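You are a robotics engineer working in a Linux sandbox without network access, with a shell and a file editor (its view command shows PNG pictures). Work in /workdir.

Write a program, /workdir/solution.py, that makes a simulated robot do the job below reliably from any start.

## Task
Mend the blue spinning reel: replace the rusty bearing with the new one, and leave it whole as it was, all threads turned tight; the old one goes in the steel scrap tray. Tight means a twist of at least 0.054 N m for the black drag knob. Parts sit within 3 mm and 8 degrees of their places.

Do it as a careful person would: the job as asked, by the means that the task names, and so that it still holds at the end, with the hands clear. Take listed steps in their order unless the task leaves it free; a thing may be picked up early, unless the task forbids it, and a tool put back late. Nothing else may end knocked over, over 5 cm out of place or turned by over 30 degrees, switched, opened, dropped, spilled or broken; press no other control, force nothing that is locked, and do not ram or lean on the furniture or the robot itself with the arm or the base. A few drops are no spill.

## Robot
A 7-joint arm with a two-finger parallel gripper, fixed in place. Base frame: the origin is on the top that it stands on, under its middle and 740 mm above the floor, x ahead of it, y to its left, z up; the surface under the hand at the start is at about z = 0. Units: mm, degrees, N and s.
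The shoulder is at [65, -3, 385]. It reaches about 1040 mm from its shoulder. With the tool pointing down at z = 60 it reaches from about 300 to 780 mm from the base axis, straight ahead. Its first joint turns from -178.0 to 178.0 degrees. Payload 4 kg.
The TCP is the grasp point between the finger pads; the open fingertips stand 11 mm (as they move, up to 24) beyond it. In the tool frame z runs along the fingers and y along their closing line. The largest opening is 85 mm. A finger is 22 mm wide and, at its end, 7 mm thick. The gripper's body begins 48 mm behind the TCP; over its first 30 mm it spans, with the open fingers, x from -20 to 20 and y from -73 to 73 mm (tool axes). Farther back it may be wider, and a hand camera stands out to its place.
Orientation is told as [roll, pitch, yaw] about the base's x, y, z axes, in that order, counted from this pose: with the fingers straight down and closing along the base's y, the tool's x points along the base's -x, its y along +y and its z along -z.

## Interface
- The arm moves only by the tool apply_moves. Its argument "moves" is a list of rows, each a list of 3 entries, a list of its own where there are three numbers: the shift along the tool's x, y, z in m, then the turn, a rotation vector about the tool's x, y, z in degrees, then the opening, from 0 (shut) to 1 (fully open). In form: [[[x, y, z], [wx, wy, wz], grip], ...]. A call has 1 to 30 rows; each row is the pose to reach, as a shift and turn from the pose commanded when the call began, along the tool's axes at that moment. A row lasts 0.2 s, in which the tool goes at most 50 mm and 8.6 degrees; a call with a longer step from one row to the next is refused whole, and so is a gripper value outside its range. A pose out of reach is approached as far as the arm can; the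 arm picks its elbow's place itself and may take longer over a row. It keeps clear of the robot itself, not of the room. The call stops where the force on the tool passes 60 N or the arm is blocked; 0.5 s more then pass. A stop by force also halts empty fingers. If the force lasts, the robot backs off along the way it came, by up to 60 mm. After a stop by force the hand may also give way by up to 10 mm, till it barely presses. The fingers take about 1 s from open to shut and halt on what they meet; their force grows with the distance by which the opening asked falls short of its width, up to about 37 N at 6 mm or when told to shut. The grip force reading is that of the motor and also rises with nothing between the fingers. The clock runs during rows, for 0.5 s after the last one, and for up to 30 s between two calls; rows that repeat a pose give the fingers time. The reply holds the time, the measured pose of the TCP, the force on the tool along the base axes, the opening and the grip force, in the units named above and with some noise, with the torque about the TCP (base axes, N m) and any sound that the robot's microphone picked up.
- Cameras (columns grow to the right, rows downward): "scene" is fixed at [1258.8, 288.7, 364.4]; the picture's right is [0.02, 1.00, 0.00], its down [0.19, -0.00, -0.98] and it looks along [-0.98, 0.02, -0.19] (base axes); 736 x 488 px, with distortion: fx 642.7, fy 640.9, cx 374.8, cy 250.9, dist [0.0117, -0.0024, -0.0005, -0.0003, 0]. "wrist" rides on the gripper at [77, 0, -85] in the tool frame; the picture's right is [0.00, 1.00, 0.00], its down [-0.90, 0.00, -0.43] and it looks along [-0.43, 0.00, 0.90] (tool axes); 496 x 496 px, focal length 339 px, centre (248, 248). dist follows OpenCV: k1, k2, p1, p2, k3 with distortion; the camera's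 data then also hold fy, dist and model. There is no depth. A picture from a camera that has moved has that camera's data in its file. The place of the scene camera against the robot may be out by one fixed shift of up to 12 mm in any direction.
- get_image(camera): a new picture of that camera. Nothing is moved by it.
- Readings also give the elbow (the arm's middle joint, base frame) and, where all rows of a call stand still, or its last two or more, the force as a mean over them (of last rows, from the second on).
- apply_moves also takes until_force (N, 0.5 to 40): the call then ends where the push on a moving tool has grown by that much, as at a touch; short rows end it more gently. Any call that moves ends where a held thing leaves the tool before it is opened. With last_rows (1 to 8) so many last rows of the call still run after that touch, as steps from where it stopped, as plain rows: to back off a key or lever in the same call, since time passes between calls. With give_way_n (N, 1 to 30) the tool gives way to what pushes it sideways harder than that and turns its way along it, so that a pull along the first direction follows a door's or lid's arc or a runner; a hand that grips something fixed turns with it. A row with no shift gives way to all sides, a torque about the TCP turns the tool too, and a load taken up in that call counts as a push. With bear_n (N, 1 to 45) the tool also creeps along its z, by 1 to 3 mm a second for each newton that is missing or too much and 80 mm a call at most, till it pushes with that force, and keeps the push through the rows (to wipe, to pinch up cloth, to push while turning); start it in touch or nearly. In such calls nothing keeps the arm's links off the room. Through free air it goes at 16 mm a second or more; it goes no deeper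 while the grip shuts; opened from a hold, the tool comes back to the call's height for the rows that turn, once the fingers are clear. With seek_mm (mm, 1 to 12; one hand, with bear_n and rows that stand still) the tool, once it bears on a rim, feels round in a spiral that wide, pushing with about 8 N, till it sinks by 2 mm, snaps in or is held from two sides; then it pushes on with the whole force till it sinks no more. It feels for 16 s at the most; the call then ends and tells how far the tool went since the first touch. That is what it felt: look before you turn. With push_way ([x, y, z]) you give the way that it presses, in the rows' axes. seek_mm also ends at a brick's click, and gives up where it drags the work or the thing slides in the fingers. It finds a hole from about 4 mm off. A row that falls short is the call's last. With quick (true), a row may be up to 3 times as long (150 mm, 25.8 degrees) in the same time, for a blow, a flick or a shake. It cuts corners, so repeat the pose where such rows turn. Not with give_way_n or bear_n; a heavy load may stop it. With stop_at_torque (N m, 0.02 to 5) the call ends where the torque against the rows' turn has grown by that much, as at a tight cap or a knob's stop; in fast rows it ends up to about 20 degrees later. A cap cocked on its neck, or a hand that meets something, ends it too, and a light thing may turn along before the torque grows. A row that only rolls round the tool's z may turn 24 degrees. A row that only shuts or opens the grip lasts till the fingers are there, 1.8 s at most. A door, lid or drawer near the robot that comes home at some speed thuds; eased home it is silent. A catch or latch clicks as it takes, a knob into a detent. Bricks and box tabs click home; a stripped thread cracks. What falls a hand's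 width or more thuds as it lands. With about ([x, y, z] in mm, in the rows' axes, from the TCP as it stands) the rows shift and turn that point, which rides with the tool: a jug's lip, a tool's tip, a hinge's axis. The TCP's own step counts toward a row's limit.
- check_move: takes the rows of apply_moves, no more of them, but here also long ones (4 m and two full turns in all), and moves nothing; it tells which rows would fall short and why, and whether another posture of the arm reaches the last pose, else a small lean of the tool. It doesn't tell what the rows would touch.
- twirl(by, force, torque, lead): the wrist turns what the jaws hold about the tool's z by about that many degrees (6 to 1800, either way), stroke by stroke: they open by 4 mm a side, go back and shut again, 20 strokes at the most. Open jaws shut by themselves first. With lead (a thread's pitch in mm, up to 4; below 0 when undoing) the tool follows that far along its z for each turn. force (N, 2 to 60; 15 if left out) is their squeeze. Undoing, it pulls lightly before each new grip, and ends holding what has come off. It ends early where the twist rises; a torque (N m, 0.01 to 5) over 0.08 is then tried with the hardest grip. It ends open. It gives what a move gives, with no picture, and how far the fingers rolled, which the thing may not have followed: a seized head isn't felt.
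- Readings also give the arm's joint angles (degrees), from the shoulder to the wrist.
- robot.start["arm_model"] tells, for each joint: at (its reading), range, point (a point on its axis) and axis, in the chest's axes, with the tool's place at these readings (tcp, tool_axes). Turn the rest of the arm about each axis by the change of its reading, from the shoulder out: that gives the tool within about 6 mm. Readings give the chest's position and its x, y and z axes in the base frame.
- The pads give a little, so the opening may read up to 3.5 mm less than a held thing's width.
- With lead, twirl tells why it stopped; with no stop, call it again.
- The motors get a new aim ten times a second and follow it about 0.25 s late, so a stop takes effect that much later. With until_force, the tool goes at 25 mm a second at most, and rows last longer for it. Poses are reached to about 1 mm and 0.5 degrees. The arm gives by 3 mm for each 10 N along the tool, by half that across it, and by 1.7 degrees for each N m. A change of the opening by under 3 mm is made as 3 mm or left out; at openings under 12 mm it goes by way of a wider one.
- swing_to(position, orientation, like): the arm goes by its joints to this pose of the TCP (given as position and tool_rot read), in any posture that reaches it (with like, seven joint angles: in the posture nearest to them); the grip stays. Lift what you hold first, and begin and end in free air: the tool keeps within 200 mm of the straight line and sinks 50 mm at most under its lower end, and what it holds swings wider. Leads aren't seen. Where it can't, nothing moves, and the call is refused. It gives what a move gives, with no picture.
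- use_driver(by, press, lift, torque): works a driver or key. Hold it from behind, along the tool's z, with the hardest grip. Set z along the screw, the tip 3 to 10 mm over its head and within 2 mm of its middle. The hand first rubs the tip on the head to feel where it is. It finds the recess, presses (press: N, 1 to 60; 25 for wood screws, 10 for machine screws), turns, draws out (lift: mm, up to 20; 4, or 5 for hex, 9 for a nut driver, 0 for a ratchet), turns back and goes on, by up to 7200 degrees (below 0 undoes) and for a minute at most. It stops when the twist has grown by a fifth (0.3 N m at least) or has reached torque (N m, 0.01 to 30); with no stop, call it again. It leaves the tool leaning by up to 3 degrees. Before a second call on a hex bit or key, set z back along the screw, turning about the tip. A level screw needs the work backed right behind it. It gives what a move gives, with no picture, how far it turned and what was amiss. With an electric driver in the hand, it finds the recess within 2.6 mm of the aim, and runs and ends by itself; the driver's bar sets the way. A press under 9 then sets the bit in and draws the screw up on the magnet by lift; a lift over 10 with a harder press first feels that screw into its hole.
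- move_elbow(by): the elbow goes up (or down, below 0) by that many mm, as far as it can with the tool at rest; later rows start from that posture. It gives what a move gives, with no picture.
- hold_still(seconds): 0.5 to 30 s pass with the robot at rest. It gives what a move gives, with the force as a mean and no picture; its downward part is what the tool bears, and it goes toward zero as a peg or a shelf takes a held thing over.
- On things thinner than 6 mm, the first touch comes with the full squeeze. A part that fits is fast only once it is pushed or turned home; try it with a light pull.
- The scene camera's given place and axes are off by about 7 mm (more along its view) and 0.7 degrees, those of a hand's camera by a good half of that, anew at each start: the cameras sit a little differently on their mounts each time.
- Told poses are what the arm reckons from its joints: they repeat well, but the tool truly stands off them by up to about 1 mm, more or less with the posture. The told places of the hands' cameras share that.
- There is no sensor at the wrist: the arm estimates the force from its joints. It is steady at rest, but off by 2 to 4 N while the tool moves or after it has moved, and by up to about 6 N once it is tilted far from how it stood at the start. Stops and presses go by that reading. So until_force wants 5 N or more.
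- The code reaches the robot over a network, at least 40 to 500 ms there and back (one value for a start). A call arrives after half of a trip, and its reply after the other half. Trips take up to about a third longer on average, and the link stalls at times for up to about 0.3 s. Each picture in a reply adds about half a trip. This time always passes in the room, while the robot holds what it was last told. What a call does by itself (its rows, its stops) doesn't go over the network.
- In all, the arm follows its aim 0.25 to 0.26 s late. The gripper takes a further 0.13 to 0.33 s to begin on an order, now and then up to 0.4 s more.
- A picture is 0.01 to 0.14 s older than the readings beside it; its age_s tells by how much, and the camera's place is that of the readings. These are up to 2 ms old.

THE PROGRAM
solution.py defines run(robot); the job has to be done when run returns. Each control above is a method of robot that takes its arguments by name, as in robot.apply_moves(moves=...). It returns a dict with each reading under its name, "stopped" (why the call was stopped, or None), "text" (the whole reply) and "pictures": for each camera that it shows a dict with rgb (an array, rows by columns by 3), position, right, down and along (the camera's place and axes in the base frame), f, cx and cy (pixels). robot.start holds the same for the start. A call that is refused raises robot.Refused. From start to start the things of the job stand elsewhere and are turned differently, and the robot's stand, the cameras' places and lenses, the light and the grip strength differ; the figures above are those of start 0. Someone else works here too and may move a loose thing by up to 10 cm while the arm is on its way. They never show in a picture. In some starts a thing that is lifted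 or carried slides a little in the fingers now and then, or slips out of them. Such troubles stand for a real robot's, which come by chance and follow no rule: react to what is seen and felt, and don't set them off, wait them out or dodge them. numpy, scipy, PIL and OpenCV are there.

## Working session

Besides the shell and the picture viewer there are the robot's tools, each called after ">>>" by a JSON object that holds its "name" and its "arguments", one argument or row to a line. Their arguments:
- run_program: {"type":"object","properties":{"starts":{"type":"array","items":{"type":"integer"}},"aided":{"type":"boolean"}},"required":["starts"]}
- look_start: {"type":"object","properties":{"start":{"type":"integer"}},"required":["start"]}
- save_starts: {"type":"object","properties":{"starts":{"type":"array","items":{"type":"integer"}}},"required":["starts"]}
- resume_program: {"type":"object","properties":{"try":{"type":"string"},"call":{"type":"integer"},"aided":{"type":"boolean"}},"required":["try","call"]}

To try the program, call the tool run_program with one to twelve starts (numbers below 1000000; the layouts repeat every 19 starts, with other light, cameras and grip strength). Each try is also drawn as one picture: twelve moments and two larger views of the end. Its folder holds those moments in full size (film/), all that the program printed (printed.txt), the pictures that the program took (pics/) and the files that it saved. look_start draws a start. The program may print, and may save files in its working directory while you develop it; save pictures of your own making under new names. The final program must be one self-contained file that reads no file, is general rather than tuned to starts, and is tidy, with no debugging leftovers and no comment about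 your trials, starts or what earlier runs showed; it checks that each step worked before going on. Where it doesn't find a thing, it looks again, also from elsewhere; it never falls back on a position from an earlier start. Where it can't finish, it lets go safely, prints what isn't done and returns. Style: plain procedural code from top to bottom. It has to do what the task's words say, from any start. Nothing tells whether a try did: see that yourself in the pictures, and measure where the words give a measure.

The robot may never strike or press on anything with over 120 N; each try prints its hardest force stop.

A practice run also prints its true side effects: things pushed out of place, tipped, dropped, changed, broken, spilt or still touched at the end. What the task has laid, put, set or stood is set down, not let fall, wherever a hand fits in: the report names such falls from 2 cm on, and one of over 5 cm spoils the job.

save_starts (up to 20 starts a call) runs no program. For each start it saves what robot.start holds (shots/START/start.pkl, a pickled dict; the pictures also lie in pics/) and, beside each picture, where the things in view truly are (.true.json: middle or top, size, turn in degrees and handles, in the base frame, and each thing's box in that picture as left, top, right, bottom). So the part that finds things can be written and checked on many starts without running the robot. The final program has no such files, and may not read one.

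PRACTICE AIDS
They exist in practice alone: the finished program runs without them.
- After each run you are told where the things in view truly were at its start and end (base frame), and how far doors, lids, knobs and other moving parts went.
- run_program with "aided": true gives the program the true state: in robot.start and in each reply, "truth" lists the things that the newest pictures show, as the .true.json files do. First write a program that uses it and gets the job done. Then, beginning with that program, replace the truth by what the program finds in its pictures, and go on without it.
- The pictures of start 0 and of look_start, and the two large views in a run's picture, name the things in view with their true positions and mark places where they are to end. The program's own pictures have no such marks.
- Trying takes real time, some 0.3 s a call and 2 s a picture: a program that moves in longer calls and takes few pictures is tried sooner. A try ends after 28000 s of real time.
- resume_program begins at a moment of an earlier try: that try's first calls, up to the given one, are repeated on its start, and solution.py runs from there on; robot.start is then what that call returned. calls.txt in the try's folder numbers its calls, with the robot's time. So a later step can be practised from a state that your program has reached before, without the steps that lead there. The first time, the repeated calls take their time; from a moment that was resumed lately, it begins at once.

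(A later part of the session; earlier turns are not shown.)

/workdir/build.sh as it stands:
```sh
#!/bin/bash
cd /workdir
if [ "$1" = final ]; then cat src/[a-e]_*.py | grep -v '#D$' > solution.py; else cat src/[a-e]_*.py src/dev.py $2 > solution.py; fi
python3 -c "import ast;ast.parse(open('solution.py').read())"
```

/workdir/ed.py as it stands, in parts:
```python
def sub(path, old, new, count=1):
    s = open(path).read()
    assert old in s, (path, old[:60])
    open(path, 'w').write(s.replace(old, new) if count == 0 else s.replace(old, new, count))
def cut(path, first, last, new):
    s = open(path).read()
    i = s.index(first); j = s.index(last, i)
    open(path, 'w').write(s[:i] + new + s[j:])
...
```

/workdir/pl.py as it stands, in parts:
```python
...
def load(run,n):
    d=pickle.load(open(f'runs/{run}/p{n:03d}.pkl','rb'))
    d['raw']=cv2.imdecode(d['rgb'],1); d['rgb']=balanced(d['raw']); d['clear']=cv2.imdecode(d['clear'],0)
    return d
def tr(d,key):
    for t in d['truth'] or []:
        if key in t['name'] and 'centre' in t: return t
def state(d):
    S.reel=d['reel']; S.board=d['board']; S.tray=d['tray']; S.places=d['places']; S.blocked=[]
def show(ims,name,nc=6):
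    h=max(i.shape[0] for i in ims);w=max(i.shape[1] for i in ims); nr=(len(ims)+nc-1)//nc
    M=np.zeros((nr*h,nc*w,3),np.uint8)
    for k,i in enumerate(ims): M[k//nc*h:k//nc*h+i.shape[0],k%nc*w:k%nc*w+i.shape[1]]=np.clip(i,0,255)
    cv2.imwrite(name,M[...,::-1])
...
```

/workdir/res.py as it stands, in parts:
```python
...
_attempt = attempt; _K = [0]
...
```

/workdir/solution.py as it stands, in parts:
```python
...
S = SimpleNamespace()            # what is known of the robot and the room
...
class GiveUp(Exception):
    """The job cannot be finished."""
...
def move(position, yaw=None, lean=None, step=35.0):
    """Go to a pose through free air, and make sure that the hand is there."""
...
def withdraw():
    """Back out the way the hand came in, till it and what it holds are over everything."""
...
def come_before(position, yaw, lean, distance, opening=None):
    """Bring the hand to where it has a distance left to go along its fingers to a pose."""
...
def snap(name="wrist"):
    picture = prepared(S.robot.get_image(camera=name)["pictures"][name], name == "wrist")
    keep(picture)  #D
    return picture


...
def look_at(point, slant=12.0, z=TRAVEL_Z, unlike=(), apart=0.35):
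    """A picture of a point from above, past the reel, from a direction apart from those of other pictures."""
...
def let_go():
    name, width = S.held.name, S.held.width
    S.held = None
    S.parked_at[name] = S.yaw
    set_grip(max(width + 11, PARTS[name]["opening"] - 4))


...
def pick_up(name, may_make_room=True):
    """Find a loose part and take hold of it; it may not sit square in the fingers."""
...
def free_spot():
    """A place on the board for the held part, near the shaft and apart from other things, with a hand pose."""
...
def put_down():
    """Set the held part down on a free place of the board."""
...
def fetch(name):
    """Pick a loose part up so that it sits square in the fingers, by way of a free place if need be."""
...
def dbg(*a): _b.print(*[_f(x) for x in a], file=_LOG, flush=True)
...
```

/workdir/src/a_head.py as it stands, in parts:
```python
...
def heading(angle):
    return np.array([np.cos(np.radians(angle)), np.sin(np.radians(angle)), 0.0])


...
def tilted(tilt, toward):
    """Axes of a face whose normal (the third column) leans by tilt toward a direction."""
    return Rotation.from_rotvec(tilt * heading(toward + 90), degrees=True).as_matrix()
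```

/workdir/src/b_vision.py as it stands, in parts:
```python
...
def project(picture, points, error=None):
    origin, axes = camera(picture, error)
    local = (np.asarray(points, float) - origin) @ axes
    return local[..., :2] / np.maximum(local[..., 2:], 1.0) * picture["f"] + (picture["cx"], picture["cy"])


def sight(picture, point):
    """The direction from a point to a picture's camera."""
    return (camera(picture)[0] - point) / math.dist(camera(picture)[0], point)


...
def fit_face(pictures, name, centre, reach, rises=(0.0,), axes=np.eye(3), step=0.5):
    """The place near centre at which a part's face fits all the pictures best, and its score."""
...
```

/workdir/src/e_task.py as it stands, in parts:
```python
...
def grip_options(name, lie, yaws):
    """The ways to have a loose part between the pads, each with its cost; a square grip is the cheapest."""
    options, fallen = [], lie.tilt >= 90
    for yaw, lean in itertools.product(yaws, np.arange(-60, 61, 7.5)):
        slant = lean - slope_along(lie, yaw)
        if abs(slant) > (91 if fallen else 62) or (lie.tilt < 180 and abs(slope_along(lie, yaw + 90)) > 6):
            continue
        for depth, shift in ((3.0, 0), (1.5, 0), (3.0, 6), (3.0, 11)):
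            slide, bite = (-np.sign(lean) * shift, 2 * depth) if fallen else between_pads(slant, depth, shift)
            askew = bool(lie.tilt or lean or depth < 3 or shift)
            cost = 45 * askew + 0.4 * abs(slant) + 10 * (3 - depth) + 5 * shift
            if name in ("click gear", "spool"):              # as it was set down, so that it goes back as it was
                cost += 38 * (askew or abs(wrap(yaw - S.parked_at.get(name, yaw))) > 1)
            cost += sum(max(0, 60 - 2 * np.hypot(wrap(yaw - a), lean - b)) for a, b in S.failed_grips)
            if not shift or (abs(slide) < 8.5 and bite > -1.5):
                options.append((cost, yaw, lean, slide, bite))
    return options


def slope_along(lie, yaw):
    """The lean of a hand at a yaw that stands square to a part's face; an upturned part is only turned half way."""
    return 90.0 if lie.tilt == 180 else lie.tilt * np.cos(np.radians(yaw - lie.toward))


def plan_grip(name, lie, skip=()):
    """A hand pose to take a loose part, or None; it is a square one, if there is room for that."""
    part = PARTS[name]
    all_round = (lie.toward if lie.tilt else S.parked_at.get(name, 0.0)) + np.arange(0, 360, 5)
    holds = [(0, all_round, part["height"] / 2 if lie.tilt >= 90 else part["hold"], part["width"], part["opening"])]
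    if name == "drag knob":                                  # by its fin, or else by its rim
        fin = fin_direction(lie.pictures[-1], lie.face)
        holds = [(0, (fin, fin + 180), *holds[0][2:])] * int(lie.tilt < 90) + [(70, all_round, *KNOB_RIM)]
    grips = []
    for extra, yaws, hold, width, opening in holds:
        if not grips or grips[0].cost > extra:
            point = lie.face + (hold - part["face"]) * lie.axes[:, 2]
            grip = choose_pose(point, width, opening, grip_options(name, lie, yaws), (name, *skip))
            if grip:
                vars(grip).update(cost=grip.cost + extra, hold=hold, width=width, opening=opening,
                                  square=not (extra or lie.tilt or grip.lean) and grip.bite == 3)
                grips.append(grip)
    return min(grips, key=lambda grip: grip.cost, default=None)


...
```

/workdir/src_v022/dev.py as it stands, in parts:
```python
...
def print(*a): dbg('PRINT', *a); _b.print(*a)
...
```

```bash
cd /workdir && sed -n 145,165p runs/028_start57/calls.txt; sed -n 1,18p runs/028_start57/log.txt | cut -c1-200; ls -d runs/*start57
```

```text
145 281.2 s apply_moves
146 282.3 s apply_moves
147 282.5 s get_image
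148 284.3 s apply_moves
149 284.5 s get_image
150 286.1 s apply_moves
151 288.9 s apply_moves
152 289.7 s apply_moves
153 289.9 s get_image
154 291.7 s apply_moves
155 291.9 s get_image
156 296.4 s apply_moves
157 297.7 s apply_moves
158 299.8 s apply_moves
159 301.1 s apply_moves
160 301.3 s get_image
161 303.9 s apply_moves
162 304.1 s get_image
163 305.9 s apply_moves
164 307.4 s apply_moves
165 308.2 s apply_moves
===== find the reel, the tray and the new bearing
===== take off the drag knob
===== take off the spool
===== take off the click gear
===== put the rusty bearing in the scrap tray
===== fit the new bearing
   . apply 9  288.90 (631) [380.2, 215.4, 232.9] [0.1, 0.0, 175.3] F [0.2, 1.0, -0.1] Tz -0.08 w 30.70 j [35, 2, -38]
   . apply 1  289.70 (632) [382.6, 215.7, 231.6] [-0.3, -0.1, 175.3] F [0.1, 0.9, 0.6] Tz -0.07 w 30.70 j [34, 1, -37]
PIC 1 new [490, 398, 18] t0 y172 | gear [384, 174, 18] t0 y30 | spool [519, 280, 38] t0 y30 | knob [449, 209, 22] t0 y57 | reel [369, 305, 94] t0 y45 | tray [574, 435, 24] t0 y-73
  likely drag knob 0.80 [449.51 209.98  19.  ]
  likely drag knob 0.61 [347.42 331.02  19.  ]
  likely drag knob 0.61 [394.69 299.8   19.  ]
   . apply 4  291.70 (635) [505.8, 205.3, 231.0] [-0.3, -0.3, 175.3] F [1.1, 1.1, 0.6] Tz 0.00 w 30.70 j [26, 2, -28]
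PIC 2 new [490, 398, 18] t0 y172 | gear [384, 174, 18] t0 y30 | spool [519, 280, 38] t0 y30 | knob [449, 209, 22] t0 y57 | reel [369, 305, 94] t0 y45 | tray [574, 435, 24] t0 y-73
  flat drag knob 0.94 [449.61 210.3   21.  ]
  is_part drag knob [449.24 210.27  19.  ] [0. 0. 1.] [0.59 0.66] [0.53 0.81]
grasp drag knob offset=[  2.89 -10.78  19.92] yaw=285.00 lean=52.50 slide=-9.01 bite=2.34 room=17.10 cost=140.39 hold=4.50 width=35.00 opening=47.00 square=False
   . apply 15  296.40 (641) [474.9, 115.3, 230.8] [-0.1, 0.3, -74.8] F [0.9, 2.3, 0.5] Tz 0.04 w 30.70 j [-4, -28, 72]
runs/022_start57
runs/028_start57
runs/029_start57
```

```bash
cd /workdir && sed -n '/^_run2/,/^    if _K\[0\] > 5/p' runs/028_start57/solution.py > res.py && cat >> res.py <<'EOF'
_go = grip_options
def flip_test():
    global grip_options
    name = "drag knob"
    grip_options = lambda *a: [o for o in _go(*a) if o[2] > 50 and o[4] > 0]
    pick_up(name, False)
    grip_options = _go
    S.held.lean = -50; S.held.hold = 23; S.held.square = False
    spot, position, pose = free_spot()
    dbg("flip", spot, pose)
    come_before(position, pose.yaw, pose.lean, 45)
    move(position); let_go(); withdraw()
    S.places[name] = S.last_seen[name] = spot
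    dbg("===== flipped")
    def again(name):
        if S.held: put_down()
        fetch(name); snap(); put_down(); look_at(S.places[name], 5)
    _attempt(again, name)
    raise GiveUp("stop")
_a2 = attempt
def attempt(step, *parts):
    if _K[0] == 5: flip_test()
    _a2(step, *parts)
EOF
./build.sh dev res.py
```

```text
(no output)
```

>>> {"name": "resume_program", "arguments": {
  "try": "022_start57",
  "call": 150,
  "aided": true
}}

```text
start 57: the program ran to its end; ended at 643 s after 164 calls; force stops 0; side effects: none; picture: runs/030_start57/film.png
truly, at the start (base frame, mm): new bearing middle [489.0, 397.0, 18.0], turned 172.0 degrees; spool with green line middle [407.0, 315.0, 148.0], turned 45.0 degrees; black drag knob middle [407.0, 315.0, 177.0], turned 45.0 degrees; scrap top [573.0, 435.0, 18.0], turned -73.0 degrees; spinning reel leaflet middle [137.0, 423.0, 133.0], turned 40.0 degrees; blue spinning reel middle [368.0, 305.0, 94.0], turned 45.0 degrees
truly, at the end (base frame, mm): new bearing middle [490.0, 398.0, 18.0], turned 172.0 degrees; brass click gear middle [384.0, 174.0, 18.0], turned 30.0 degrees; spool with green line middle [519.0, 280.0, 38.0], turned 30.0 degrees; black drag knob middle [436.0, 209.0, 22.0], turned 126.0 degrees; rusty bearing middle [574.0, 438.0, 22.0], turned 105.0 degrees; scrap top [574.0, 435.0, 18.0], turned -73.0 degrees; blue spinning reel middle [369.0, 305.0, 94.0], turned 45.0 degrees; reel service board middle [410.0, 297.0, 7.0], turned 45.0 degrees; spinning reel leaflet middle [137.0, 423.0, 133.0], turned 40.0 degrees; steel scrap tray middle [574.0, 435.0, 24.0], turned -73.0 degrees
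there is no room to grip the drag knob; trying again
there is no room to grip the drag knob; trying again
Could not fit the new bearing: stop.
Not done: fit the new bearing; fit the click gear; fit the spool; screw the drag knob tight.
```

```bash
cd /workdir && grep -v -E "^   \.|touch$" runs/030_start57/log.txt | sed -E 's/^(PIC [0-9]+).*(knob [^|]*).*/\1 \2/' | cut -c1-220 | head -150
```

```text
===== find the reel, the tray and the new bearing
===== take off the drag knob
===== take off the spool
===== take off the click gear
===== put the rusty bearing in the scrap tray
===== fit the new bearing
PIC 1 knob [449, 209, 22] t0 y57 
  likely drag knob 0.81 [449.47 210.21  19.  ]
  likely drag knob 0.61 [346.79 331.28  19.  ]
  likely drag knob 0.61 [392.79 299.8   19.  ]
PIC 2 knob [449, 209, 22] t0 y57 
  flat drag knob 0.93 [449.33 210.55  19.  ]
  is_part drag knob [449.43 210.43  19.  ] [0. 0. 1.] [0.59 0.66] [0.53 0.81]
grasp drag knob offset=[  2.89 -10.78  19.92] yaw=285.00 lean=52.50 slide=-9.01 bite=2.34 room=17.15 cost=140.39 hold=4.50 width=35.00 opening=47.00 square=False
PIC 3 knob [449, 209, 22] t0 y57 
  again [-0.85 -0.24  0.  ]
  is_part drag knob [448.58 210.19  19.  ] [0. 0. 1.] [0.63 0.58] [0.65 0.81]
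PIC 4 knob [449, 209, 22] t0 y57 
  again [-0.02  0.04  0.  ]
  is_part drag knob [448.56 210.23  19.  ] [0. 0. 1.] [0.63 0.64] [0.62 0.66]
flip [321.01 166.87  14.  ] offset=[  5.66 -21.13   6.59] yaw=105.00 lean=-50 slide=-9.01 bite=2.34 room=15.41 cost=7.20
===== flipped
PIC 5 knob [322, 149, 22] t163 y179 
  likely drag knob 0.99 [316.8 148.9  19. ]
  likely drag knob 0.61 [323.51 256.23  19.  ]
  likely drag knob 0.61 [407.63 299.89  19.  ]
PIC 6 knob [322, 149, 22] t163 y179 
  flat drag knob 0.95 [321.27 149.12  31.  ]
  is_part drag knob [321.28 149.16  32.5 ] [0. 0. 1.] [0.45 0.49] [0.97 0.99]
PIC 7 knob [322, 149, 22] t163 y179 
PIC 8 knob [322, 149, 22] t163 y179 
  slanted knob's underside 0.97 [319.99 149.77  27.48] 16 176
PRINT there is no room to grip the drag knob; trying again
PIC 9 knob [322, 149, 22] t163 y179 
  likely drag knob 0.95 [317.61 151.17  19.  ]
  likely drag knob 0.61 [324.69 258.64  19.  ]
  likely drag knob 0.61 [412.39 300.72  19.  ]
PIC 10 knob [322, 149, 22] t163 y179 
  flat drag knob 0.85 [317.24 151.24  35.  ]
  is_part drag knob [319.5  149.59  19.  ] [0. 0. 1.] [0.35 0.26] [0.99 0.93]
PIC 11 knob [322, 149, 22] t163 y179 
PIC 12 knob [322, 149, 22] t163 y179 
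  slanted knob's underside 0.96 [319.62 150.36  28.77] 16 170
PRINT there is no room to grip the drag knob; trying again
PIC 13 knob [322, 149, 22] t163 y179 
  likely drag knob 1.01 [316.86 149.01  19.  ]
  likely drag knob 0.64 [401.68 307.04  19.  ]
  likely drag knob 0.61 [312.57 257.77  19.  ]
PIC 14 knob [322, 149, 22] t163 y179 
  flat drag knob 0.91 [320.63 149.22  33.  ]
  is_part drag knob [320.64 149.15  34.5 ] [0. 0. 1.] [0.51 0.35] [0.97 0.97]
PIC 15 knob [322, 149, 22] t163 y179 
PIC 16 knob [322, 149, 22] t163 y179 
  slanted knob's underside 1.02 [320.53 149.83  29.27] 10 190
grasp drag knob offset=[ 5.43 -3.8  16.  ] yaw=685 lean=22.50 slide=-0.00 bite=6.00 room=18.72 cost=142.00 hold=4.50 width=35.00 opening=47.00 square=False
PIC 17 knob [322, 149, 22] t163 y179 
PIC 18 knob [322, 149, 22] t163 y179 
spot drag knob [448.29 209.3   14.  ] offset=[ 8.24 -9.82 11.74] yaw=490.00 lean=-47.50 slide=-0.00 bite=6.00 room=20.03 cost=27.80
PIC 19 knob [447, 209, 212] t143 y-12 
  taken 0 3054
PIC 20 knob [449, 210, 30] t92 y44 
  likely drag knob 0.61 [348.01 332.21  19.  ]
  likely drag knob 0.61 [319.67 307.44  19.  ]
  likely drag knob 0.61 [390.79 301.8   19.  ]
PIC 21 knob [449, 210, 30] t92 y44 
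  flat drag knob 0.43 [351.69 325.52  27.  ]
  is_part drag knob [352.23 324.87  28.5 ] [0. 0. 1.] [0.19 0.19] [0.62 0.32]
PIC 22 knob [449, 210, 30] t92 y44 
PIC 23 knob [449, 210, 30] t92 y44 
  slanted knob's underside 0.42 [364.45 326.26  48.67] 30 236
  slanted drag knob 0.46 [355.62 331.95  20.49] 74 246
  flat again 0.40
PIC 24 knob [449, 210, 30] t92 y44 
  flat drag knob 0.24 [322.77 301.31  25.  ]
  is_part drag knob [322.54 300.37  19.  ] [0. 0. 1.] [0.13 0.09] [0.38 0.11]
PIC 25 knob [449, 210, 30] t92 y44 
PIC 26 knob [449, 210, 30] t92 y44 
  slanted knob's underside 0.39 [308.85 301.66   4.65] 74 310
  slanted drag knob 0.44 [309.4  299.    10.38] 74 320
  flat again 0.39
PIC 27 knob [449, 210, 30] t92 y44 
  flat drag knob 0.31 [400.26 298.57  43.  ]
  is_part drag knob [401.55 302.15  37.  ] [0. 0. 1.] [0.16 0.11] [0.4  0.35]
PIC 28 knob [449, 210, 30] t92 y44 
PIC 29 knob [449, 210, 30] t92 y44 
  slanted knob's underside 0.40 [384.28 314.23   2.92] 40 134
  slanted drag knob 0.44 [380.44 315.98   1.66] 34 114
  flat again 0.10
PIC 30 knob [449, 210, 30] t92 y44 
  likely drag knob 0.60 [436.54 200.89  19.  ]
PIC 31 knob [449, 210, 30] t92 y44 
  flat drag knob 0.42 [448.21 220.95  47.  ]
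  is_part drag knob [448.83 221.73  48.5 ] [0. 0. 1.] [0.18 0.44] [0.16 0.21]
PIC 32 knob [449, 210, 30] t92 y44 
PIC 33 knob [449, 210, 30] t92 y44 
  slanted drag knob 0.65 [447.55 206.35  16.91] 44 120
  flat again 0.37
  is_part drag knob [447.55 206.35  16.91] [-0.35  0.6   0.72] [0.55 0.58] [0.22 0.06]
grasp drag knob offset=[-4.14  5.91 23.1 ] yaw=125 lean=-7.50 slide=10.17 bite=1.36 room=13.62 cost=162.29 hold=4.50 width=35.00 opening=47.00 square=False
PIC 34 knob [449, 210, 30] t92 y44 
PIC 35 knob [449, 210, 30] t92 y44 
spot drag knob [321.01 166.87  14.  ] offset=[  3.75 -10.3   21.79] yaw=110.00 lean=-51.33 slide=10.17 bite=1.36 room=15.23 cost=0.60
PIC 36 knob [321, 162, 223] t101 y5 
  taken 0 3125
PIC 37 knob [329, 151, 22] t0 y96 
  likely drag knob 0.80 [329.47 151.73  19.  ]
  likely drag knob 0.61 [313.44 258.1   19.  ]
  likely drag knob 0.61 [407.65 300.61  19.  ]
PIC 38 knob [329, 151, 22] t0 y96 
  flat drag knob 0.90 [329.75 151.71  19.  ]
  is_part drag knob [329.85 151.6   19.  ] [0. 0. 1.] [0.59 0.67] [0.51 0.64]
grasp drag knob offset=[ 0.   0.  21.4] yaw=97.15 lean=0.00 slide=0.00 bite=3.00 room=20.16 cost=0.52 hold=10.80 width=6.50 opening=24.00 square=True
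PIC 39 knob [329, 151, 22] t0 y96 
  again [-0.05 -0.07  0.  ]
  is_part drag knob [329.8  151.53  19.  ] [0. 0. 1.] [0.69 0.66] [0.69 0.64]
PIC 40 knob [329, 151, 22] t0 y96 
  again [0.01 0.13 0.  ]
  is_part drag knob [329.82 151.66  19.  ] [0. 0. 1.] [0.57 0.69] [0.79 0.69]
PIC 41 knob [331, 151, 47] t1 y96 
spot drag knob [434.15 209.3   14.  ] offset=[ 0.   0.  21.4] yaw=126.00 lean=0.00 slide=0.00 bite=3.00 room=16.10 cost=1.20
PIC 42 knob [436, 208, 207] t1 y126 
  taken 0 3054
PIC 43 knob [436, 209, 22] t0 y126 
PRINT Could not fit the new bearing: stop.
PRINT Not done: fit the new bearing; fit the click gear; fit the spool; screw the drag knob tight.
CPU 81.59 wall 482.47
```

```bash
cd /workdir && grep -E "^grasp|^spot|PRINT" runs/027_start97/log.txt | cut -c1-220; cat pl.py; cat ed.py
```

```text
grasp spool offset=[-11.02  -5.14   7.02] yaw=205.00 lean=60.00 slide=0.00 bite=6.00 room=50.00 cost=97.80 hold=23.50 width=56.30 opening=72.00 square=False
spot spool [649.88 -14.97  14.  ] offset=[ 3.05 -6.54 12.51] yaw=115.00 lean=-30.00 slide=0.00 bite=6.00 room=50.00 cost=3.60
grasp spool offset=[-0.8   1.65 13.92] yaw=116.00 lean=7.50 slide=0.00 bite=6.00 room=17.11 cost=116.03 hold=23.50 width=56.30 opening=72.00 square=False
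spot spool [621.6  -43.26  14.  ] offset=[ -0.79 -11.35   8.73] yaw=86.00 lean=-52.50 slide=0.00 bite=6.00 room=50.00 cost=31.20
grasp spool offset=[ 0.    0.   17.04] yaw=85.92 lean=0.00 slide=0.00 bite=3.00 room=50.00 cost=0.00 hold=39.00 width=56.30 opening=72.00 square=True
grasp drag knob offset=[ 0.   0.  21.4] yaw=293.86 lean=0.00 slide=0.00 bite=3.00 room=15.02 cost=2.23 hold=10.80 width=6.50 opening=24.00 square=True
PRINT The drag knob is tight: 0.38 N m.
PRINT The reel is mended.
import pickle,glob,re
exec(''.join(open(f).read() for f in sorted(glob.glob('src/[a-e]_*.py'))))
np.set_printoptions(suppress=True, precision=2, linewidth=200)
def dbg(*a): pass
def keep(p): pass
def load(run,n):
    d=pickle.load(open(f'runs/{run}/p{n:03d}.pkl','rb'))
    d['raw']=cv2.imdecode(d['rgb'],1); d['rgb']=balanced(d['raw']); d['clear']=cv2.imdecode(d['clear'],0)
    return d
def tr(d,key):
    for t in d['truth'] or []:
        if key in t['name'] and 'centre' in t: return t
def state(d):
    S.reel=d['reel']; S.board=d['board']; S.tray=d['tray']; S.places=d['places']; S.blocked=[]
def show(ims,name,nc=6):
    h=max(i.shape[0] for i in ims);w=max(i.shape[1] for i in ims); nr=(len(ims)+nc-1)//nc
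    M=np.zeros((nr*h,nc*w,3),np.uint8)
    for k,i in enumerate(ims): M[k//nc*h:k//nc*h+i.shape[0],k%nc*w:k%nc*w+i.shape[1]]=np.clip(i,0,255)
    cv2.imwrite(name,M[...,::-1])
import json
def loadp(run,n):
    f=f'runs/{run}/pics/{n:03d}_wrist'; j=json.load(open(f+'.json'))
    raw=cv2.imread(f+'.png')[...,::-1].copy(); d={k:np.array(v,float) if isinstance(v,list) else v for k,v in j.items()}
    clear=np.ones(raw.shape[:2],np.uint8); clear[440:]=0
    return dict(d,raw=raw,rgb=balanced(raw),clear=clear,error=np.zeros(6))
def sub(path, old, new, count=1):
    s = open(path).read()
    assert old in s, (path, old[:60])
    open(path, 'w').write(s.replace(old, new) if count == 0 else s.replace(old, new, count))
def cut(path, first, last, new):
    s = open(path).read()
    i = s.index(first); j = s.index(last, i)
    open(path, 'w').write(s[:i] + new + s[j:])
A, B, C, D, E = 'src/a_head.py', 'src/b_vision.py', 'src/c_motion.py', 'src/d_look.py', 'src/e_task.py'
```

```bash
cd /workdir && cat > fix.py <<'EOF'
from ed import *
sub(E, '''        if abs(slant) > (91 if fallen else 62) or (lie.tilt < 180 and abs(slope_along(lie, yaw + 90)) > 6):
''', '''        if abs(slant) > (91 if fallen else 62) or abs(lie.axes[:, 2] @ heading(yaw + 90)) > 0.08:
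''')
sub(E, "cost = 45 * askew + 0.4 * abs(slant) +", "cost = 45 * askew + (1.5 if lie.tilt > 90 else 0.4) * abs(slant) +")
cut(E, "def slope_along", "def plan_grip", '''def slope_along(lie, yaw):
    """The lean of a hand at a yaw that stands square to a part's face; an upturned part is only turned part way."""
    slope = np.degrees(np.arctan2(lie.axes[:, 2] @ heading(yaw), lie.axes[2, 2]))
    return 90.0 if lie.tilt == 180 else float(np.clip(slope, -110, 110))


''')
EOF
python3 fix.py; cat > t32.py <<'EOF'
exec(open('pl.py').read())
import time
def dbg(*a): print(*a)
ps=[load('030_start57',n) for n in (30,31,32,33)]
state(ps[0]); 
print(tr(ps[0],'knob'))
near=np.array([436.5,200.9,19.])
for tilt in (44,60,70,80,90):
  for tw in (120,134,150):
    axes=tilted(tilt,tw); c=np.array([449,210,30.])-3*axes[:,2]
    facing=sorted(ps,key=lambda p:-sight(p,c)@axes[:,2])[:2]
    print(tilt,tw,fit_face(facing,'drag knob',c,8,(-4,-2,0,2,4),axes,0.7),[round(sight(p,c)@axes[:,2],2) for p in facing])
ims=[]
for p in [load('030_start57',20)]+ps:
    u,v=project(p,[449,210,25.]).astype(int); im=cv2.copyMakeBorder(p['rgb'],50,50,50,50,0)[v:v+100,u:u+100]; ims.append(cv2.resize(im,None,fx=3,fy=3,interpolation=cv2.INTER_CUBIC))
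show(ims,'m.png',5)
EOF
python3 t32.py
```

```text
{'name': 'black drag knob', 'centre': [449.0, 210.0, 30.0], 'size': [35.0, 35.0, 16.0], 'yaw': 44.0, 'tilt': 92, 'foot_top_z': [7.0, 53.0]}
44 120 (0.616484044686372, array([447.61, 208.35,  20.97])) [np.float64(0.91), np.float64(0.83)]
44 134 (0.6160827233481125, array([446.36, 207.38,  20.32])) [np.float64(0.9), np.float64(0.88)]
44 150 (0.5904783929802647, array([445.95, 207.86,  21.53])) [np.float64(0.95), np.float64(0.82)]
60 120 (0.5483842157547458, array([448.62, 211.63,  29.23])) [np.float64(0.78), np.float64(0.7)]
60 134 (0.6123460917508141, array([452.01, 210.02,  23.6 ])) [np.float64(0.78), np.float64(0.74)]
60 150 (0.6245269520398962, array([452.66, 209.72,  21.72])) [np.float64(0.85), np.float64(0.67)]
70 120 (0.524678599349333, array([450.44, 212.44,  29.09])) [np.float64(0.66), np.float64(0.6)]
70 134 (0.660295406643824, array([451.79, 210.33,  25.91])) [np.float64(0.68), np.float64(0.62)]
70 150 (0.6653713637147916, array([449.61, 209.93,  28.63])) [np.float64(0.76), np.float64(0.54)]
80 120 (0.4770739692471997, array([452.  , 210.92,  28.23])) [np.float64(0.53), np.float64(0.47)]
80 134 (0.7016317633860891, array([453.12, 207.89,  26.05])) [np.float64(0.56), np.float64(0.48)]
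80 150 (0.6513744954130092, array([454.57, 208.  ,  22.72])) [np.float64(0.64), np.float64(0.4)]
90 120 (0.4901765089210939, array([453.44, 204.48,  26.06])) [np.float64(0.37), np.float64(0.33)]
90 134 (0.6534005013403636, array([453.06, 206.97,  27.95])) [np.float64(0.42), np.float64(0.32)]
90 150 (0.6356847800227177, array([453.1 , 207.1 ,  26.09])) [np.float64(0.5), np.float64(0.24)]
```

View /workdir/m.png

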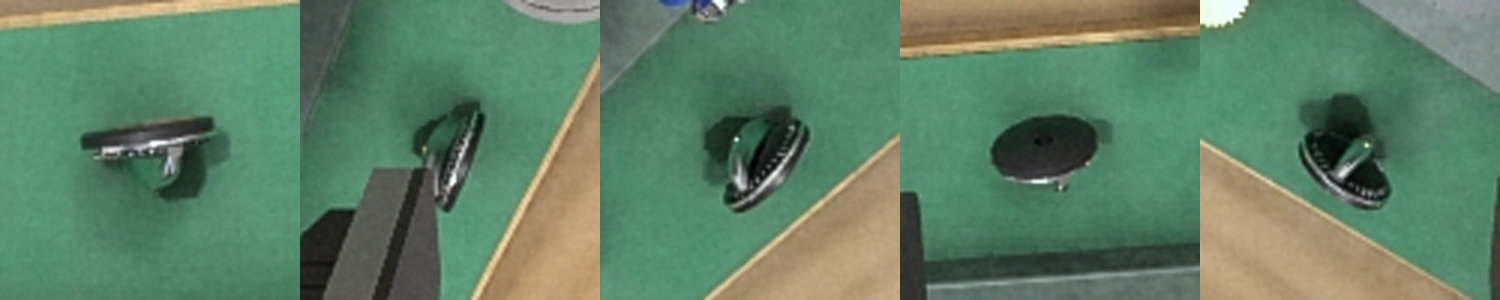

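```bash
cd /workdir && ./build.sh dev res.py
```

```text
(no output)
```

>>> {"name": "resume_program", "arguments": {
  "try": "022_start57",
  "call": 150,
  "aided": true
}}

```text
start 57: the program crashed; ended at 314 s after 17 calls; force stops 0; side effects: drag knob on the floor; picture: runs/031_start57/film.png
truly, at the start (base frame, mm): new bearing middle [489.0, 397.0, 18.0], turned 172.0 degrees; spool with green line middle [407.0, 315.0, 148.0], turned 45.0 degrees; black drag knob middle [407.0, 315.0, 177.0], turned 45.0 degrees; scrap top [573.0, 435.0, 18.0], turned -73.0 degrees; spinning reel leaflet middle [137.0, 423.0, 133.0], turned 40.0 degrees; blue spinning reel middle [368.0, 305.0, 94.0], turned 45.0 degrees
truly, at the end (base frame, mm): new bearing middle [490.0, 398.0, 18.0], turned 172.0 degrees; brass click gear middle [384.0, 174.0, 18.0], turned 30.0 degrees; spool with green line middle [519.0, 280.0, 38.0], turned 30.0 degrees; rusty bearing middle [574.0, 438.0, 22.0], turned 105.0 degrees; scrap top [574.0, 435.0, 18.0], turned -73.0 degrees; blue spinning reel middle [369.0, 305.0, 94.0], turned 45.0 degrees; reel service board middle [410.0, 297.0, 7.0], turned 45.0 degrees; steel scrap tray middle [574.0, 435.0, 24.0], turned -73.0 degrees; spinning reel leaflet middle [137.0, 423.0, 133.0], turned 40.0 degrees
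Traceback (most recent call last):
  File "solution.py", line 1663, in run
    _run2(R())
    ~~~~~^^^^^
  File "solution.py", line 1653, in run
    try: _run(_Wrap(robot))
         ~~~~^^^^^^^^^^^^^^
  File "solution.py", line 1609, in run
    attempt(step, *parts)
    ~~~~~~~^^^^^^^^^^^^^^
  File "solution.py", line 1696, in attempt
    if _K[0] == 5: flip_test()
                   ~~~~~~~~~^^
  File "solution.py", line 1685, in flip_test
    come_before(position, pose.yaw, pose.lean, 45)
    ~~~~~~~~~~~^^^^^^^^^^^^^^^^^^^^^^^^^^^^^^^^^^^
  File "solution.py", line 640, in come_before
    travel(top, yaw)
    ~~~~~~^^^^^^^^^^
  File "solution.py", line 623, in travel
    withdraw()
    ~~~~~~~~^^
  File "solution.py", line 600, in withdraw
    move(S.entry, step=25)
    ~~~~^^^^^^^^^^^^^^^^^^
  File "solution.py", line 572, in move
    if glide(position, yaw, lean, step):
       ~~~~~^^^^^^^^^^^^^^^^^^^^^^^^^^^
  File "solution.py", line 565, in glide
    return follow(np.linspace(start, end, count + 1)[1:], **options)
  File "solution.py", line 557, in follow
    return any(send(poses[first:first + 30], **options) for first in range(0, len(poses), 30))
  File "solution.py", line 557, in <genexpr>
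    return any(send(poses[first:first + 30], **options) for first in range(0, len(poses), 30))
               ~~~~^^^^^^^^^^^^^^^^^^^^^^^^^^^^^^^^^^^^
  File "solution.py", line 551, in send
    return bool(take_in(reply)["stopped"])
                ~~~~~~~^^^^^^^
  File "solution.py", line 537, in take_in
    raise Setback(f"the {S.lost} slipped out of the fingers")
<run_path>.Setback: the drag knob slipped out of the fingers
```

```bash
cd /workdir && cat runs/031_start57/log.txt | cut -c1-220 | head -50
```

```text
===== find the reel, the tray and the new bearing
===== take off the drag knob
===== take off the spool
===== take off the click gear
===== put the rusty bearing in the scrap tray
===== fit the new bearing
   . apply 9  288.90 (3) [380.2, 215.4, 232.9] [0.1, 0.0, 175.3] F [0.2, 1.0, -0.1] Tz -0.08 w 30.70 j [35, 2, -38]
   . apply 1  289.80 (4) [382.6, 215.7, 231.6] [-0.3, -0.1, 175.3] F [0.2, 1.0, 0.5] Tz -0.09 w 30.70 j [34, 1, -37]
PIC 1 new [490, 398, 18] t0 y172 | gear [384, 174, 18] t0 y30 | spool [519, 280, 38] t0 y30 | knob [449, 209, 22] t0 y57 | rusty [574, 438, 22] t0 y105 | reel [369, 305, 94] t0 y45 | tray [574, 435, 24] t0 y-73
  likely drag knob 0.80 [449.54 209.92  19.  ]
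  likely drag knob 0.61 [394.56 299.8   19.  ]
  likely drag knob 0.61 [347.49 330.84  19.  ]
   . apply 4  291.80 (7) [505.6, 205.0, 231.0] [-0.3, -0.3, 175.3] F [1.0, 1.7, 1.2] Tz -0.01 w 30.70 j [26, 2, -28]
PIC 2 new [490, 398, 18] t0 y172 | gear [384, 174, 18] t0 y30 | spool [519, 280, 38] t0 y30 | knob [449, 209, 22] t0 y57 | rusty [574, 438, 22] t0 y105 | reel [369, 305, 94] t0 y45 | tray [574, 435, 24] t0 y-73
  flat drag knob 0.93 [449.62 210.49  21.  ]
  is_part drag knob [449.25 210.38  19.  ] [0. 0. 1.] [0.56 0.6 ] [0.53 0.81]
grasp drag knob offset=[  2.89 -10.78  19.92] yaw=285.00 lean=52.50 slide=-9.01 bite=2.34 room=17.05 cost=140.39 hold=4.50 width=35.00 opening=47.00 square=False
   . apply 15  296.70 (14) [474.8, 115.0, 231.4] [-0.3, 0.1, -75.0] F [1.7, 2.4, 0.7] Tz 0.04 w 30.70 j [-4, -28, 72]
   . apply 1  297.90 (15) [474.9, 115.2, 231.3] [-0.3, 0.1, -75.1] F [1.6, 2.3, 0.6] Tz 0.04 w 46.80 j [-4, -28, 72]
   . apply 7  300.00 (17) [474.7, 115.5, 104.5] [-0.3, 52.8, -75.4] F [0.5, 1.9, -0.7] Tz 0.14 w 46.80 j [-43, -49, 115]
   . apply 3  301.30 (19) [463.2, 158.2, 71.3] [-0.5, 52.6, -75.5] F [0.7, 0.7, 0.2] Tz 0.16 w 46.80 j [-38, -48, 114]
PIC 3 new [490, 398, 18] t0 y172 | gear [384, 174, 18] t0 y30 | spool [519, 280, 38] t0 y30 | knob [449, 209, 22] t0 y57 | rusty [574, 438, 22] t0 y105 | reel [369, 305, 94] t0 y45 | tray [574, 435, 24] t0 y-73
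  again [-0.7   0.08  0.  ]
  is_part drag knob [448.56 210.46  19.  ] [0. 0. 1.] [0.64 0.58] [0.66 0.82]
   . apply 9 {'until_force': 7.0} 304.10 (23) [454.6, 185.1, 49.6] [-0.5, 52.6, -75.5] F [3.7, 1.8, -1.2] Tz 0.53 w 46.80 j [-36, -47, 114]
PIC 4 new [490, 398, 18] t0 y172 | gear [384, 174, 18] t0 y30 | spool [519, 280, 38] t0 y30 | knob [449, 209, 22] t0 y57 | rusty [574, 438, 22] t0 y105 | reel [369, 305, 94] t0 y45 | tray [574, 435, 24] t0 y-73
  again [-0.02 -0.21  0.  ]
  is_part drag knob [448.53 210.25  19.  ] [0. 0. 1.] [0.62 0.63] [0.63 0.66]
   . apply 5 {'until_force': 7.0} 306.10 (25) [450.6, 200.3, 38.1] [-0.4, 52.6, -75.5] F [1.4, -0.1, -1.1] Tz 0.19 w 46.80 j [-34, -47, 114]
   . apply 1  307.60 (28) [450.7, 200.0, 38.4] [-0.5, 52.6, -75.5] F [1.4, 0.7, -0.6] Tz 0.22 w 34.30 j [-34, -47, 114]
   . apply 1 {'until_force': 7.0} 308.50 (29) [450.5, 200.0, 40.4] [-0.5, 52.6, -75.5] F [1.0, 1.7, -2.0] Tz 0.14 w 34.30 j [-34, -47, 114]
   . apply 13 {'until_force': 9.0} 311.80 (33) [461.5, 161.6, 70.3] [-0.4, 52.6, -75.5] F [-0.2, 3.5, -2.1] Tz 0.09 w 34.30 j [-38, -48, 114]
flip [321.01 166.87  14.  ] offset=[  5.67 -21.16   6.62] yaw=105.00 lean=-50 slide=-9.01 bite=2.34 room=15.64 cost=7.20
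   . apply 3  313.40 (36) [473.6, 115.6, 104.8] [-0.3, 52.6, -75.5] F [1.1, 2.8, -2.0] Tz 0.13 w 0.00 j [-42, -49, 115]
     >> stopped in row 3: the held thing left the tool; the commanded pose is now the measured one
Traceback (most recent call last):
  File "solution.py", line 1653, in run
    try: _run(_Wrap(robot))
         ~~~~^^^^^^^^^^^^^^
  File "solution.py", line 1609, in run
    attempt(step, *parts)
    ~~~~~~~^^^^^^^^^^^^^^
  File "solution.py", line 1696, in attempt
    if _K[0] == 5: flip_test()
                   ~~~~~~~~~^^
  File "solution.py", line 1685, in flip_test
    come_before(position, pose.yaw, pose.lean, 45)
    ~~~~~~~~~~~^^^^^^^^^^^^^^^^^^^^^^^^^^^^^^^^^^^
  File "solution.py", line 640, in come_before
    travel(top, yaw)
```

```bash
cd /workdir && cat runs/022_start57/printed.txt; for d in runs/02[0-2]_* runs/026_*; do echo "$d: $(grep -c slipped $d/printed.txt) $(grep slipped $d/printed.txt | tr '\n' ' ')"; done | grep -v ": 0"
```

```text
The drag knob is tight: 0.61 N m.
The reel is mended.
runs/021_start43: 1 the click gear slipped out of the fingers; trying again 
runs/021_start44: 1 the new bearing slipped out of the fingers; trying again 
runs/021_start47: 1 the drag knob slipped out of the fingers; trying again 
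runs/021_start60: 1 the spool slipped out of the fingers; trying again 
runs/021_start72: 1 the drag knob slipped out of the fingers; trying again 
runs/022_start49: 1 the drag knob slipped out of the fingers; trying again 
runs/022_start59: 1 the click gear slipped out of the fingers; trying again 
runs/026_start106: 1 the drag knob slipped out of the fingers; trying again 
runs/026_start107: 1 the drag knob slipped out of the fingers; trying again 
runs/026_start97: 2 the click gear slipped out of the fingers; trying again the spool slipped out of the fingers; trying again 
```

View /workdir/runs/031_start57/film.png

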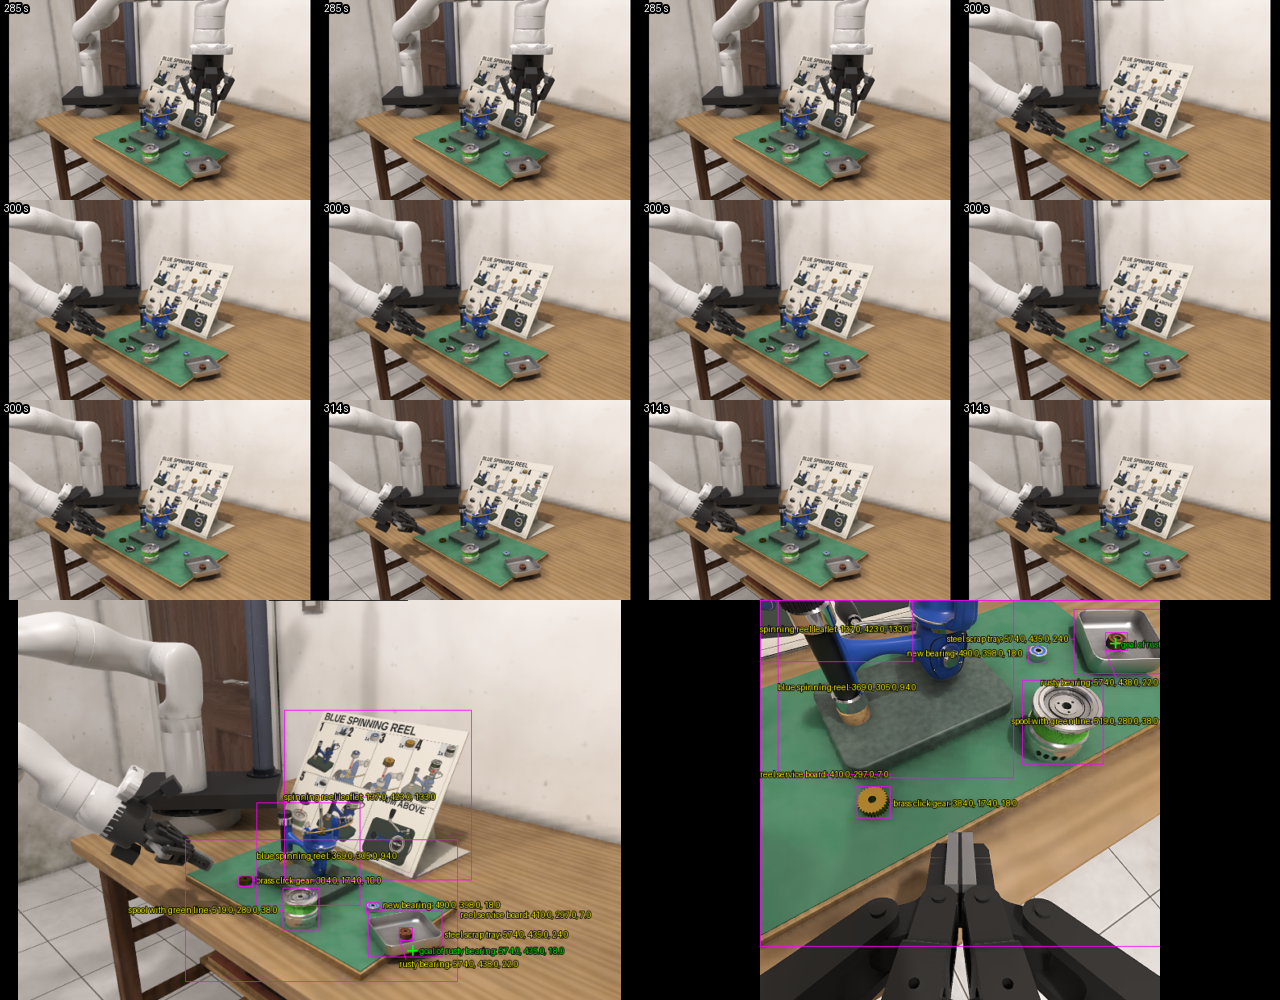

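```bash
cd /workdir && for f in runs/01[4-9]_*/log.txt runs/0[23]*/log.txt; do awk -v f=$f '/^grasp/ {g=$0; if ($0 ~ /square=False/) {print f, substr($0,1,170)}} /slipped/ {if (g ~ /square=False/) print "    ^^^ later:", $0}' $f; done | sed -E 's/offset=\[[^]]*\]//' | cut -c6-200
```

```text
014_start0/log.txt grasp new bearing  yaw=220 lean=0 slide=-6 bite=3 room=5.45 cost=37.24 hold=4.50 width=19.70 opening=32.00 square=False
014_start13/log.txt grasp new bearing  yaw=270 lean=0 slide=-6 bite=3 room=6.36 cost=36.30 hold=4.50 width=19.70 opening=32.00 square=False
014_start3/log.txt grasp new bearing  yaw=150 lean=10 slide=0 bite=1.50 room=20.95 cost=53.40 hold=4.50 width=19.70 opening=32.00 square=False
014_start9/log.txt grasp new bearing  yaw=130 lean=-15 slide=3 bite=1.50 room=10.37 cost=78.05 hold=4.50 width=19.70 opening=32.00 square=False
015_start11/log.txt grasp new bearing  yaw=250 lean=5 slide=-3 bite=3 room=18.48 cost=44.20 hold=4.50 width=19.70 opening=32.00 square=False
015_start15/log.txt grasp new bearing  yaw=150 lean=-10 slide=0 bite=1.50 room=13.93 cost=54.71 hold=4.50 width=19.70 opening=32.00 square=False
015_start16/log.txt grasp new bearing  yaw=0 lean=-15 slide=3 bite=1.50 room=14.65 cost=70.69 hold=4.50 width=19.70 opening=32.00 square=False
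016_start15/log.txt grasp new bearing  yaw=130.00 lean=-15.00 slide=6.21 bite=1.82 room=14.84 cost=51.48 hold=4.50 width=19.70 opening=32.00 square=False
^^ later: PRINT the new bearing slipped out of the fingers; trying again
016_start16/log.txt grasp new bearing  yaw=350.00 lean=-15.00 slide=6.21 bite=1.82 room=15.80 cost=54.16 hold=4.50 width=19.70 opening=32.00 square=False
016_start16/log.txt grasp drag knob  yaw=305.20 lean=0.00 slide=0.00 bite=3.00 room=10.08 cost=80.98 hold=4.50 width=35.00 opening=47.00 square=False
016_start3/log.txt grasp new bearing  yaw=190.00 lean=7.50 slide=-1.73 bite=1.81 room=26.12 cost=51.04 hold=4.50 width=19.70 opening=32.00 square=False
016_start9/log.txt grasp new bearing  yaw=110.00 lean=-22.50 slide=7.63 bite=1.85 room=12.16 cost=60.63 hold=4.50 width=19.70 opening=32.00 square=False
018_start17/log.txt grasp spool  yaw=224.00 lean=15.00 slide=0.00 bite=6.00 room=20.96 cost=75.44 hold=23.50 width=56.30 opening=72.00 square=False
019_start13/log.txt grasp new bearing  yaw=274 lean=0.00 slide=-10.12 bite=1.29 room=10.04 cost=95.64 hold=4.50 width=19.70 opening=32.00 square=False
019_start22/log.txt grasp new bearing  yaw=200.00 lean=7.50 slide=-1.73 bite=1.81 room=27.29 cost=51.76 hold=4.50 width=19.70 opening=32.00 square=False
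019_start26/log.txt grasp drag knob  yaw=170 lean=-7.50 slide=-1.97 bite=0.32 room=14.04 cost=138.60 hold=4.50 width=35.00 opening=47.00 square=False
019_start26/log.txt grasp drag knob  yaw=58.80 lean=0.00 slide=0.00 bite=1.50 room=19.16 cost=60.80 hold=10.80 width=6.50 opening=24.00 square=False
019_start28/log.txt grasp new bearing  yaw=120.00 lean=-22.50 slide=7.63 bite=1.85 room=10.59 cost=68.17 hold=4.50 width=19.70 opening=32.00 square=False
019_start32/log.txt grasp new bearing  yaw=274 lean=-7.50 slide=-8.82 bite=2.07 room=7.49 cost=82.71 hold=4.50 width=19.70 opening=32.00 square=False
020_start34/log.txt grasp new bearing  yaw=130.00 lean=-15.00 slide=6.21 bite=1.82 room=15.26 cost=51.16 hold=4.50 width=19.70 opening=32.00 square=False
020_start41/log.txt grasp new bearing  yaw=190.00 lean=7.50 slide=-1.73 bite=1.81 room=26.27 cost=50.96 hold=4.50 width=19.70 opening=32.00 square=False
021_start47/log.txt grasp new bearing  yaw=110.00 lean=-22.50 slide=7.63 bite=1.85 room=13.35 cost=58.30 hold=4.50 width=19.70 opening=32.00 square=False
021_start47/log.txt grasp new bearing  yaw=250.16 lean=60.00 slide=-9.09 bite=2.70 room=1.94 cost=162.18 hold=4.50 width=19.70 opening=32.00 square=False
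021_start47/log.txt grasp drag knob  yaw=120.00 lean=0.00 slide=0.00 bite=3.00 room=9.19 cost=84.77 hold=4.50 width=35.00 opening=47.00 square=False
021_start51/log.txt grasp new bearing  yaw=100.00 lean=-15.00 slide=6.21 bite=1.82 room=6.75 cost=74.34 hold=4.50 width=19.70 opening=32.00 square=False
021_start51/log.txt grasp new bearing  yaw=100.00 lean=-15.00 slide=6.21 bite=1.82 room=6.14 cost=75.56 hold=4.50 width=19.70 opening=32.00 square=False
021_start51/log.txt grasp new bearing  yaw=280.00 lean=15.00 slide=-6.21 bite=1.82 room=6.76 cost=91.79 hold=4.50 width=19.70 opening=32.00 square=False
021_start54/log.txt grasp new bearing  yaw=300.00 lean=-22.50 slide=7.63 bite=1.85 room=18.51 cost=55.12 hold=4.50 width=19.70 opening=32.00 square=False
021_start54/log.txt grasp new bearing  yaw=315.10 lean=-15.00 slide=6.21 bite=1.82 room=18.55 cost=51.00 hold=4.50 width=19.70 opening=32.00 square=False
021_start54/log.txt grasp new bearing  yaw=315.00 lean=-15.00 slide=6.21 bite=1.82 room=18.98 cost=51.00 hold=4.50 width=19.70 opening=32.00 square=False
021_start54/log.txt grasp new bearing  yaw=315.23 lean=-15.00 slide=6.21 bite=1.82 room=19.32 cost=51.00 hold=4.50 width=19.70 opening=32.00 square=False
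021_start54/log.txt grasp new bearing  yaw=365.23 lean=-30.00 slide=8.30 bite=1.91 room=15.25 cost=98.73 hold=4.50 width=19.70 opening=32.00 square=False
021_start54/log.txt grasp new bearing  yaw=364.85 lean=-7.50 slide=1.73 bite=1.81 room=13.83 cost=51.13 hold=4.50 width=19.70 opening=32.00 square=False
021_start60/log.txt grasp new bearing  yaw=180.00 lean=7.50 slide=-1.73 bite=1.81 room=24.76 cost=50.64 hold=4.50 width=19.70 opening=32.00 square=False
021_start72/log.txt grasp new bearing  yaw=150.00 lean=-15.00 slide=6.21 bite=1.82 room=17.69 cost=51.56 hold=4.50 width=19.70 opening=32.00 square=False
021_start72/log.txt grasp drag knob  yaw=168.58 lean=-22.50 slide=7.63 bite=1.85 room=21.99 cost=55.25 hold=10.80 width=6.50 opening=24.00 square=False
022_start53/log.txt grasp new bearing  yaw=150.00 lean=-15.00 slide=6.21 bite=1.82 room=17.23 cost=51.56 hold=4.50 width=19.70 opening=32.00 square=False
022_start66/log.txt grasp new bearing  yaw=120.00 lean=-22.50 slide=7.63 bite=1.85 room=11.06 cost=62.47 hold=4.50 width=19.70 opening=32.00 square=False
022_start70/log.txt grasp new bearing  yaw=276 lean=-15.00 slide=-8.56 bite=1.96 room=12.20 cost=68.40 hold=4.50 width=19.70 opening=32.00 square=False
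022_start73/log.txt grasp new bearing  yaw=300.00 lean=-22.50 slide=7.63 bite=1.85 room=19.08 cost=55.20 hold=4.50 width=19.70 opening=32.00 square=False
022_start79/log.txt grasp new bearing  yaw=190.00 lean=7.50 slide=-1.73 bite=1.81 room=27.36 cost=51.04 hold=4.50 width=19.70 opening=32.00 square=False
022_start89/log.txt grasp new bearing  yaw=276 lean=-15.00 slide=-8.56 bite=1.96 room=10.91 cost=70.99 hold=4.50 width=19.70 opening=32.00 square=False
024_start66/log.txt grasp new bearing  yaw=145.00 lean=-15.00 slide=6.21 bite=1.82 room=15.08 cost=51.19 hold=4.50 width=19.70 opening=32.00 square=False
025_start66/log.txt grasp spool  yaw=243.00 lean=52.50 slide=0.00 bite=6.00 room=18.17 cost=102.32 hold=23.50 width=56.30 opening=72.00 square=False
025_start66/log.txt grasp new bearing  yaw=155.00 lean=-15.00 slide=6.21 bite=1.82 room=16.74 cost=53.31 hold=4.50 width=19.70 opening=32.00 square=False
027_start97/log.txt grasp spool  yaw=205.00 lean=60.00 slide=0.00 bite=6.00 room=50.00 cost=97.80 hold=23.50 width=56.30 opening=72.00 square=False
027_start97/log.txt grasp spool  yaw=116.00 lean=7.50 slide=0.00 bite=6.00 room=17.11 cost=116.03 hold=23.50 width=56.30 opening=72.00 square=False
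028_start57/log.txt grasp drag knob  yaw=285.00 lean=52.50 slide=-9.01 bite=2.34 room=17.10 cost=140.39 hold=4.50 width=35.00 opening=47.00 square=False
028_start57/log.txt grasp click gear  yaw=325.00 lean=52.50 slide=-9.01 bite=2.34 room=19.84 cost=104.00 hold=4.50 width=24.30 opening=36.00 square=False
029_start57/log.txt grasp drag knob  yaw=280.91 lean=-7.50 slide=1.73 bite=1.81 room=8.17 cost=63.38 hold=10.80 width=6.50 opening=24.00 square=False
030_start57/log.txt grasp drag knob  yaw=285.00 lean=52.50 slide=-9.01 bite=2.34 room=17.15 cost=140.39 hold=4.50 width=35.00 opening=47.00 square=False
030_start57/log.txt grasp drag knob  yaw=685 lean=22.50 slide=-0.00 bite=6.00 room=18.72 cost=142.00 hold=4.50 width=35.00 opening=47.00 square=False
030_start57/log.txt grasp drag knob  yaw=125 lean=-7.50 slide=10.17 bite=1.36 room=13.62 cost=162.29 hold=4.50 width=35.00 opening=47.00 square=False
031_start57/log.txt grasp drag knob  yaw=285.00 lean=52.50 slide=-9.01 bite=2.34 room=17.05 cost=140.39 hold=4.50 width=35.00 opening=47.00 square=False
^^ later:     raise Setback(f"the {S.lost} slipped out of the fingers")
^^ later: <run_path>.Setback: the drag knob slipped out of the fingers
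```

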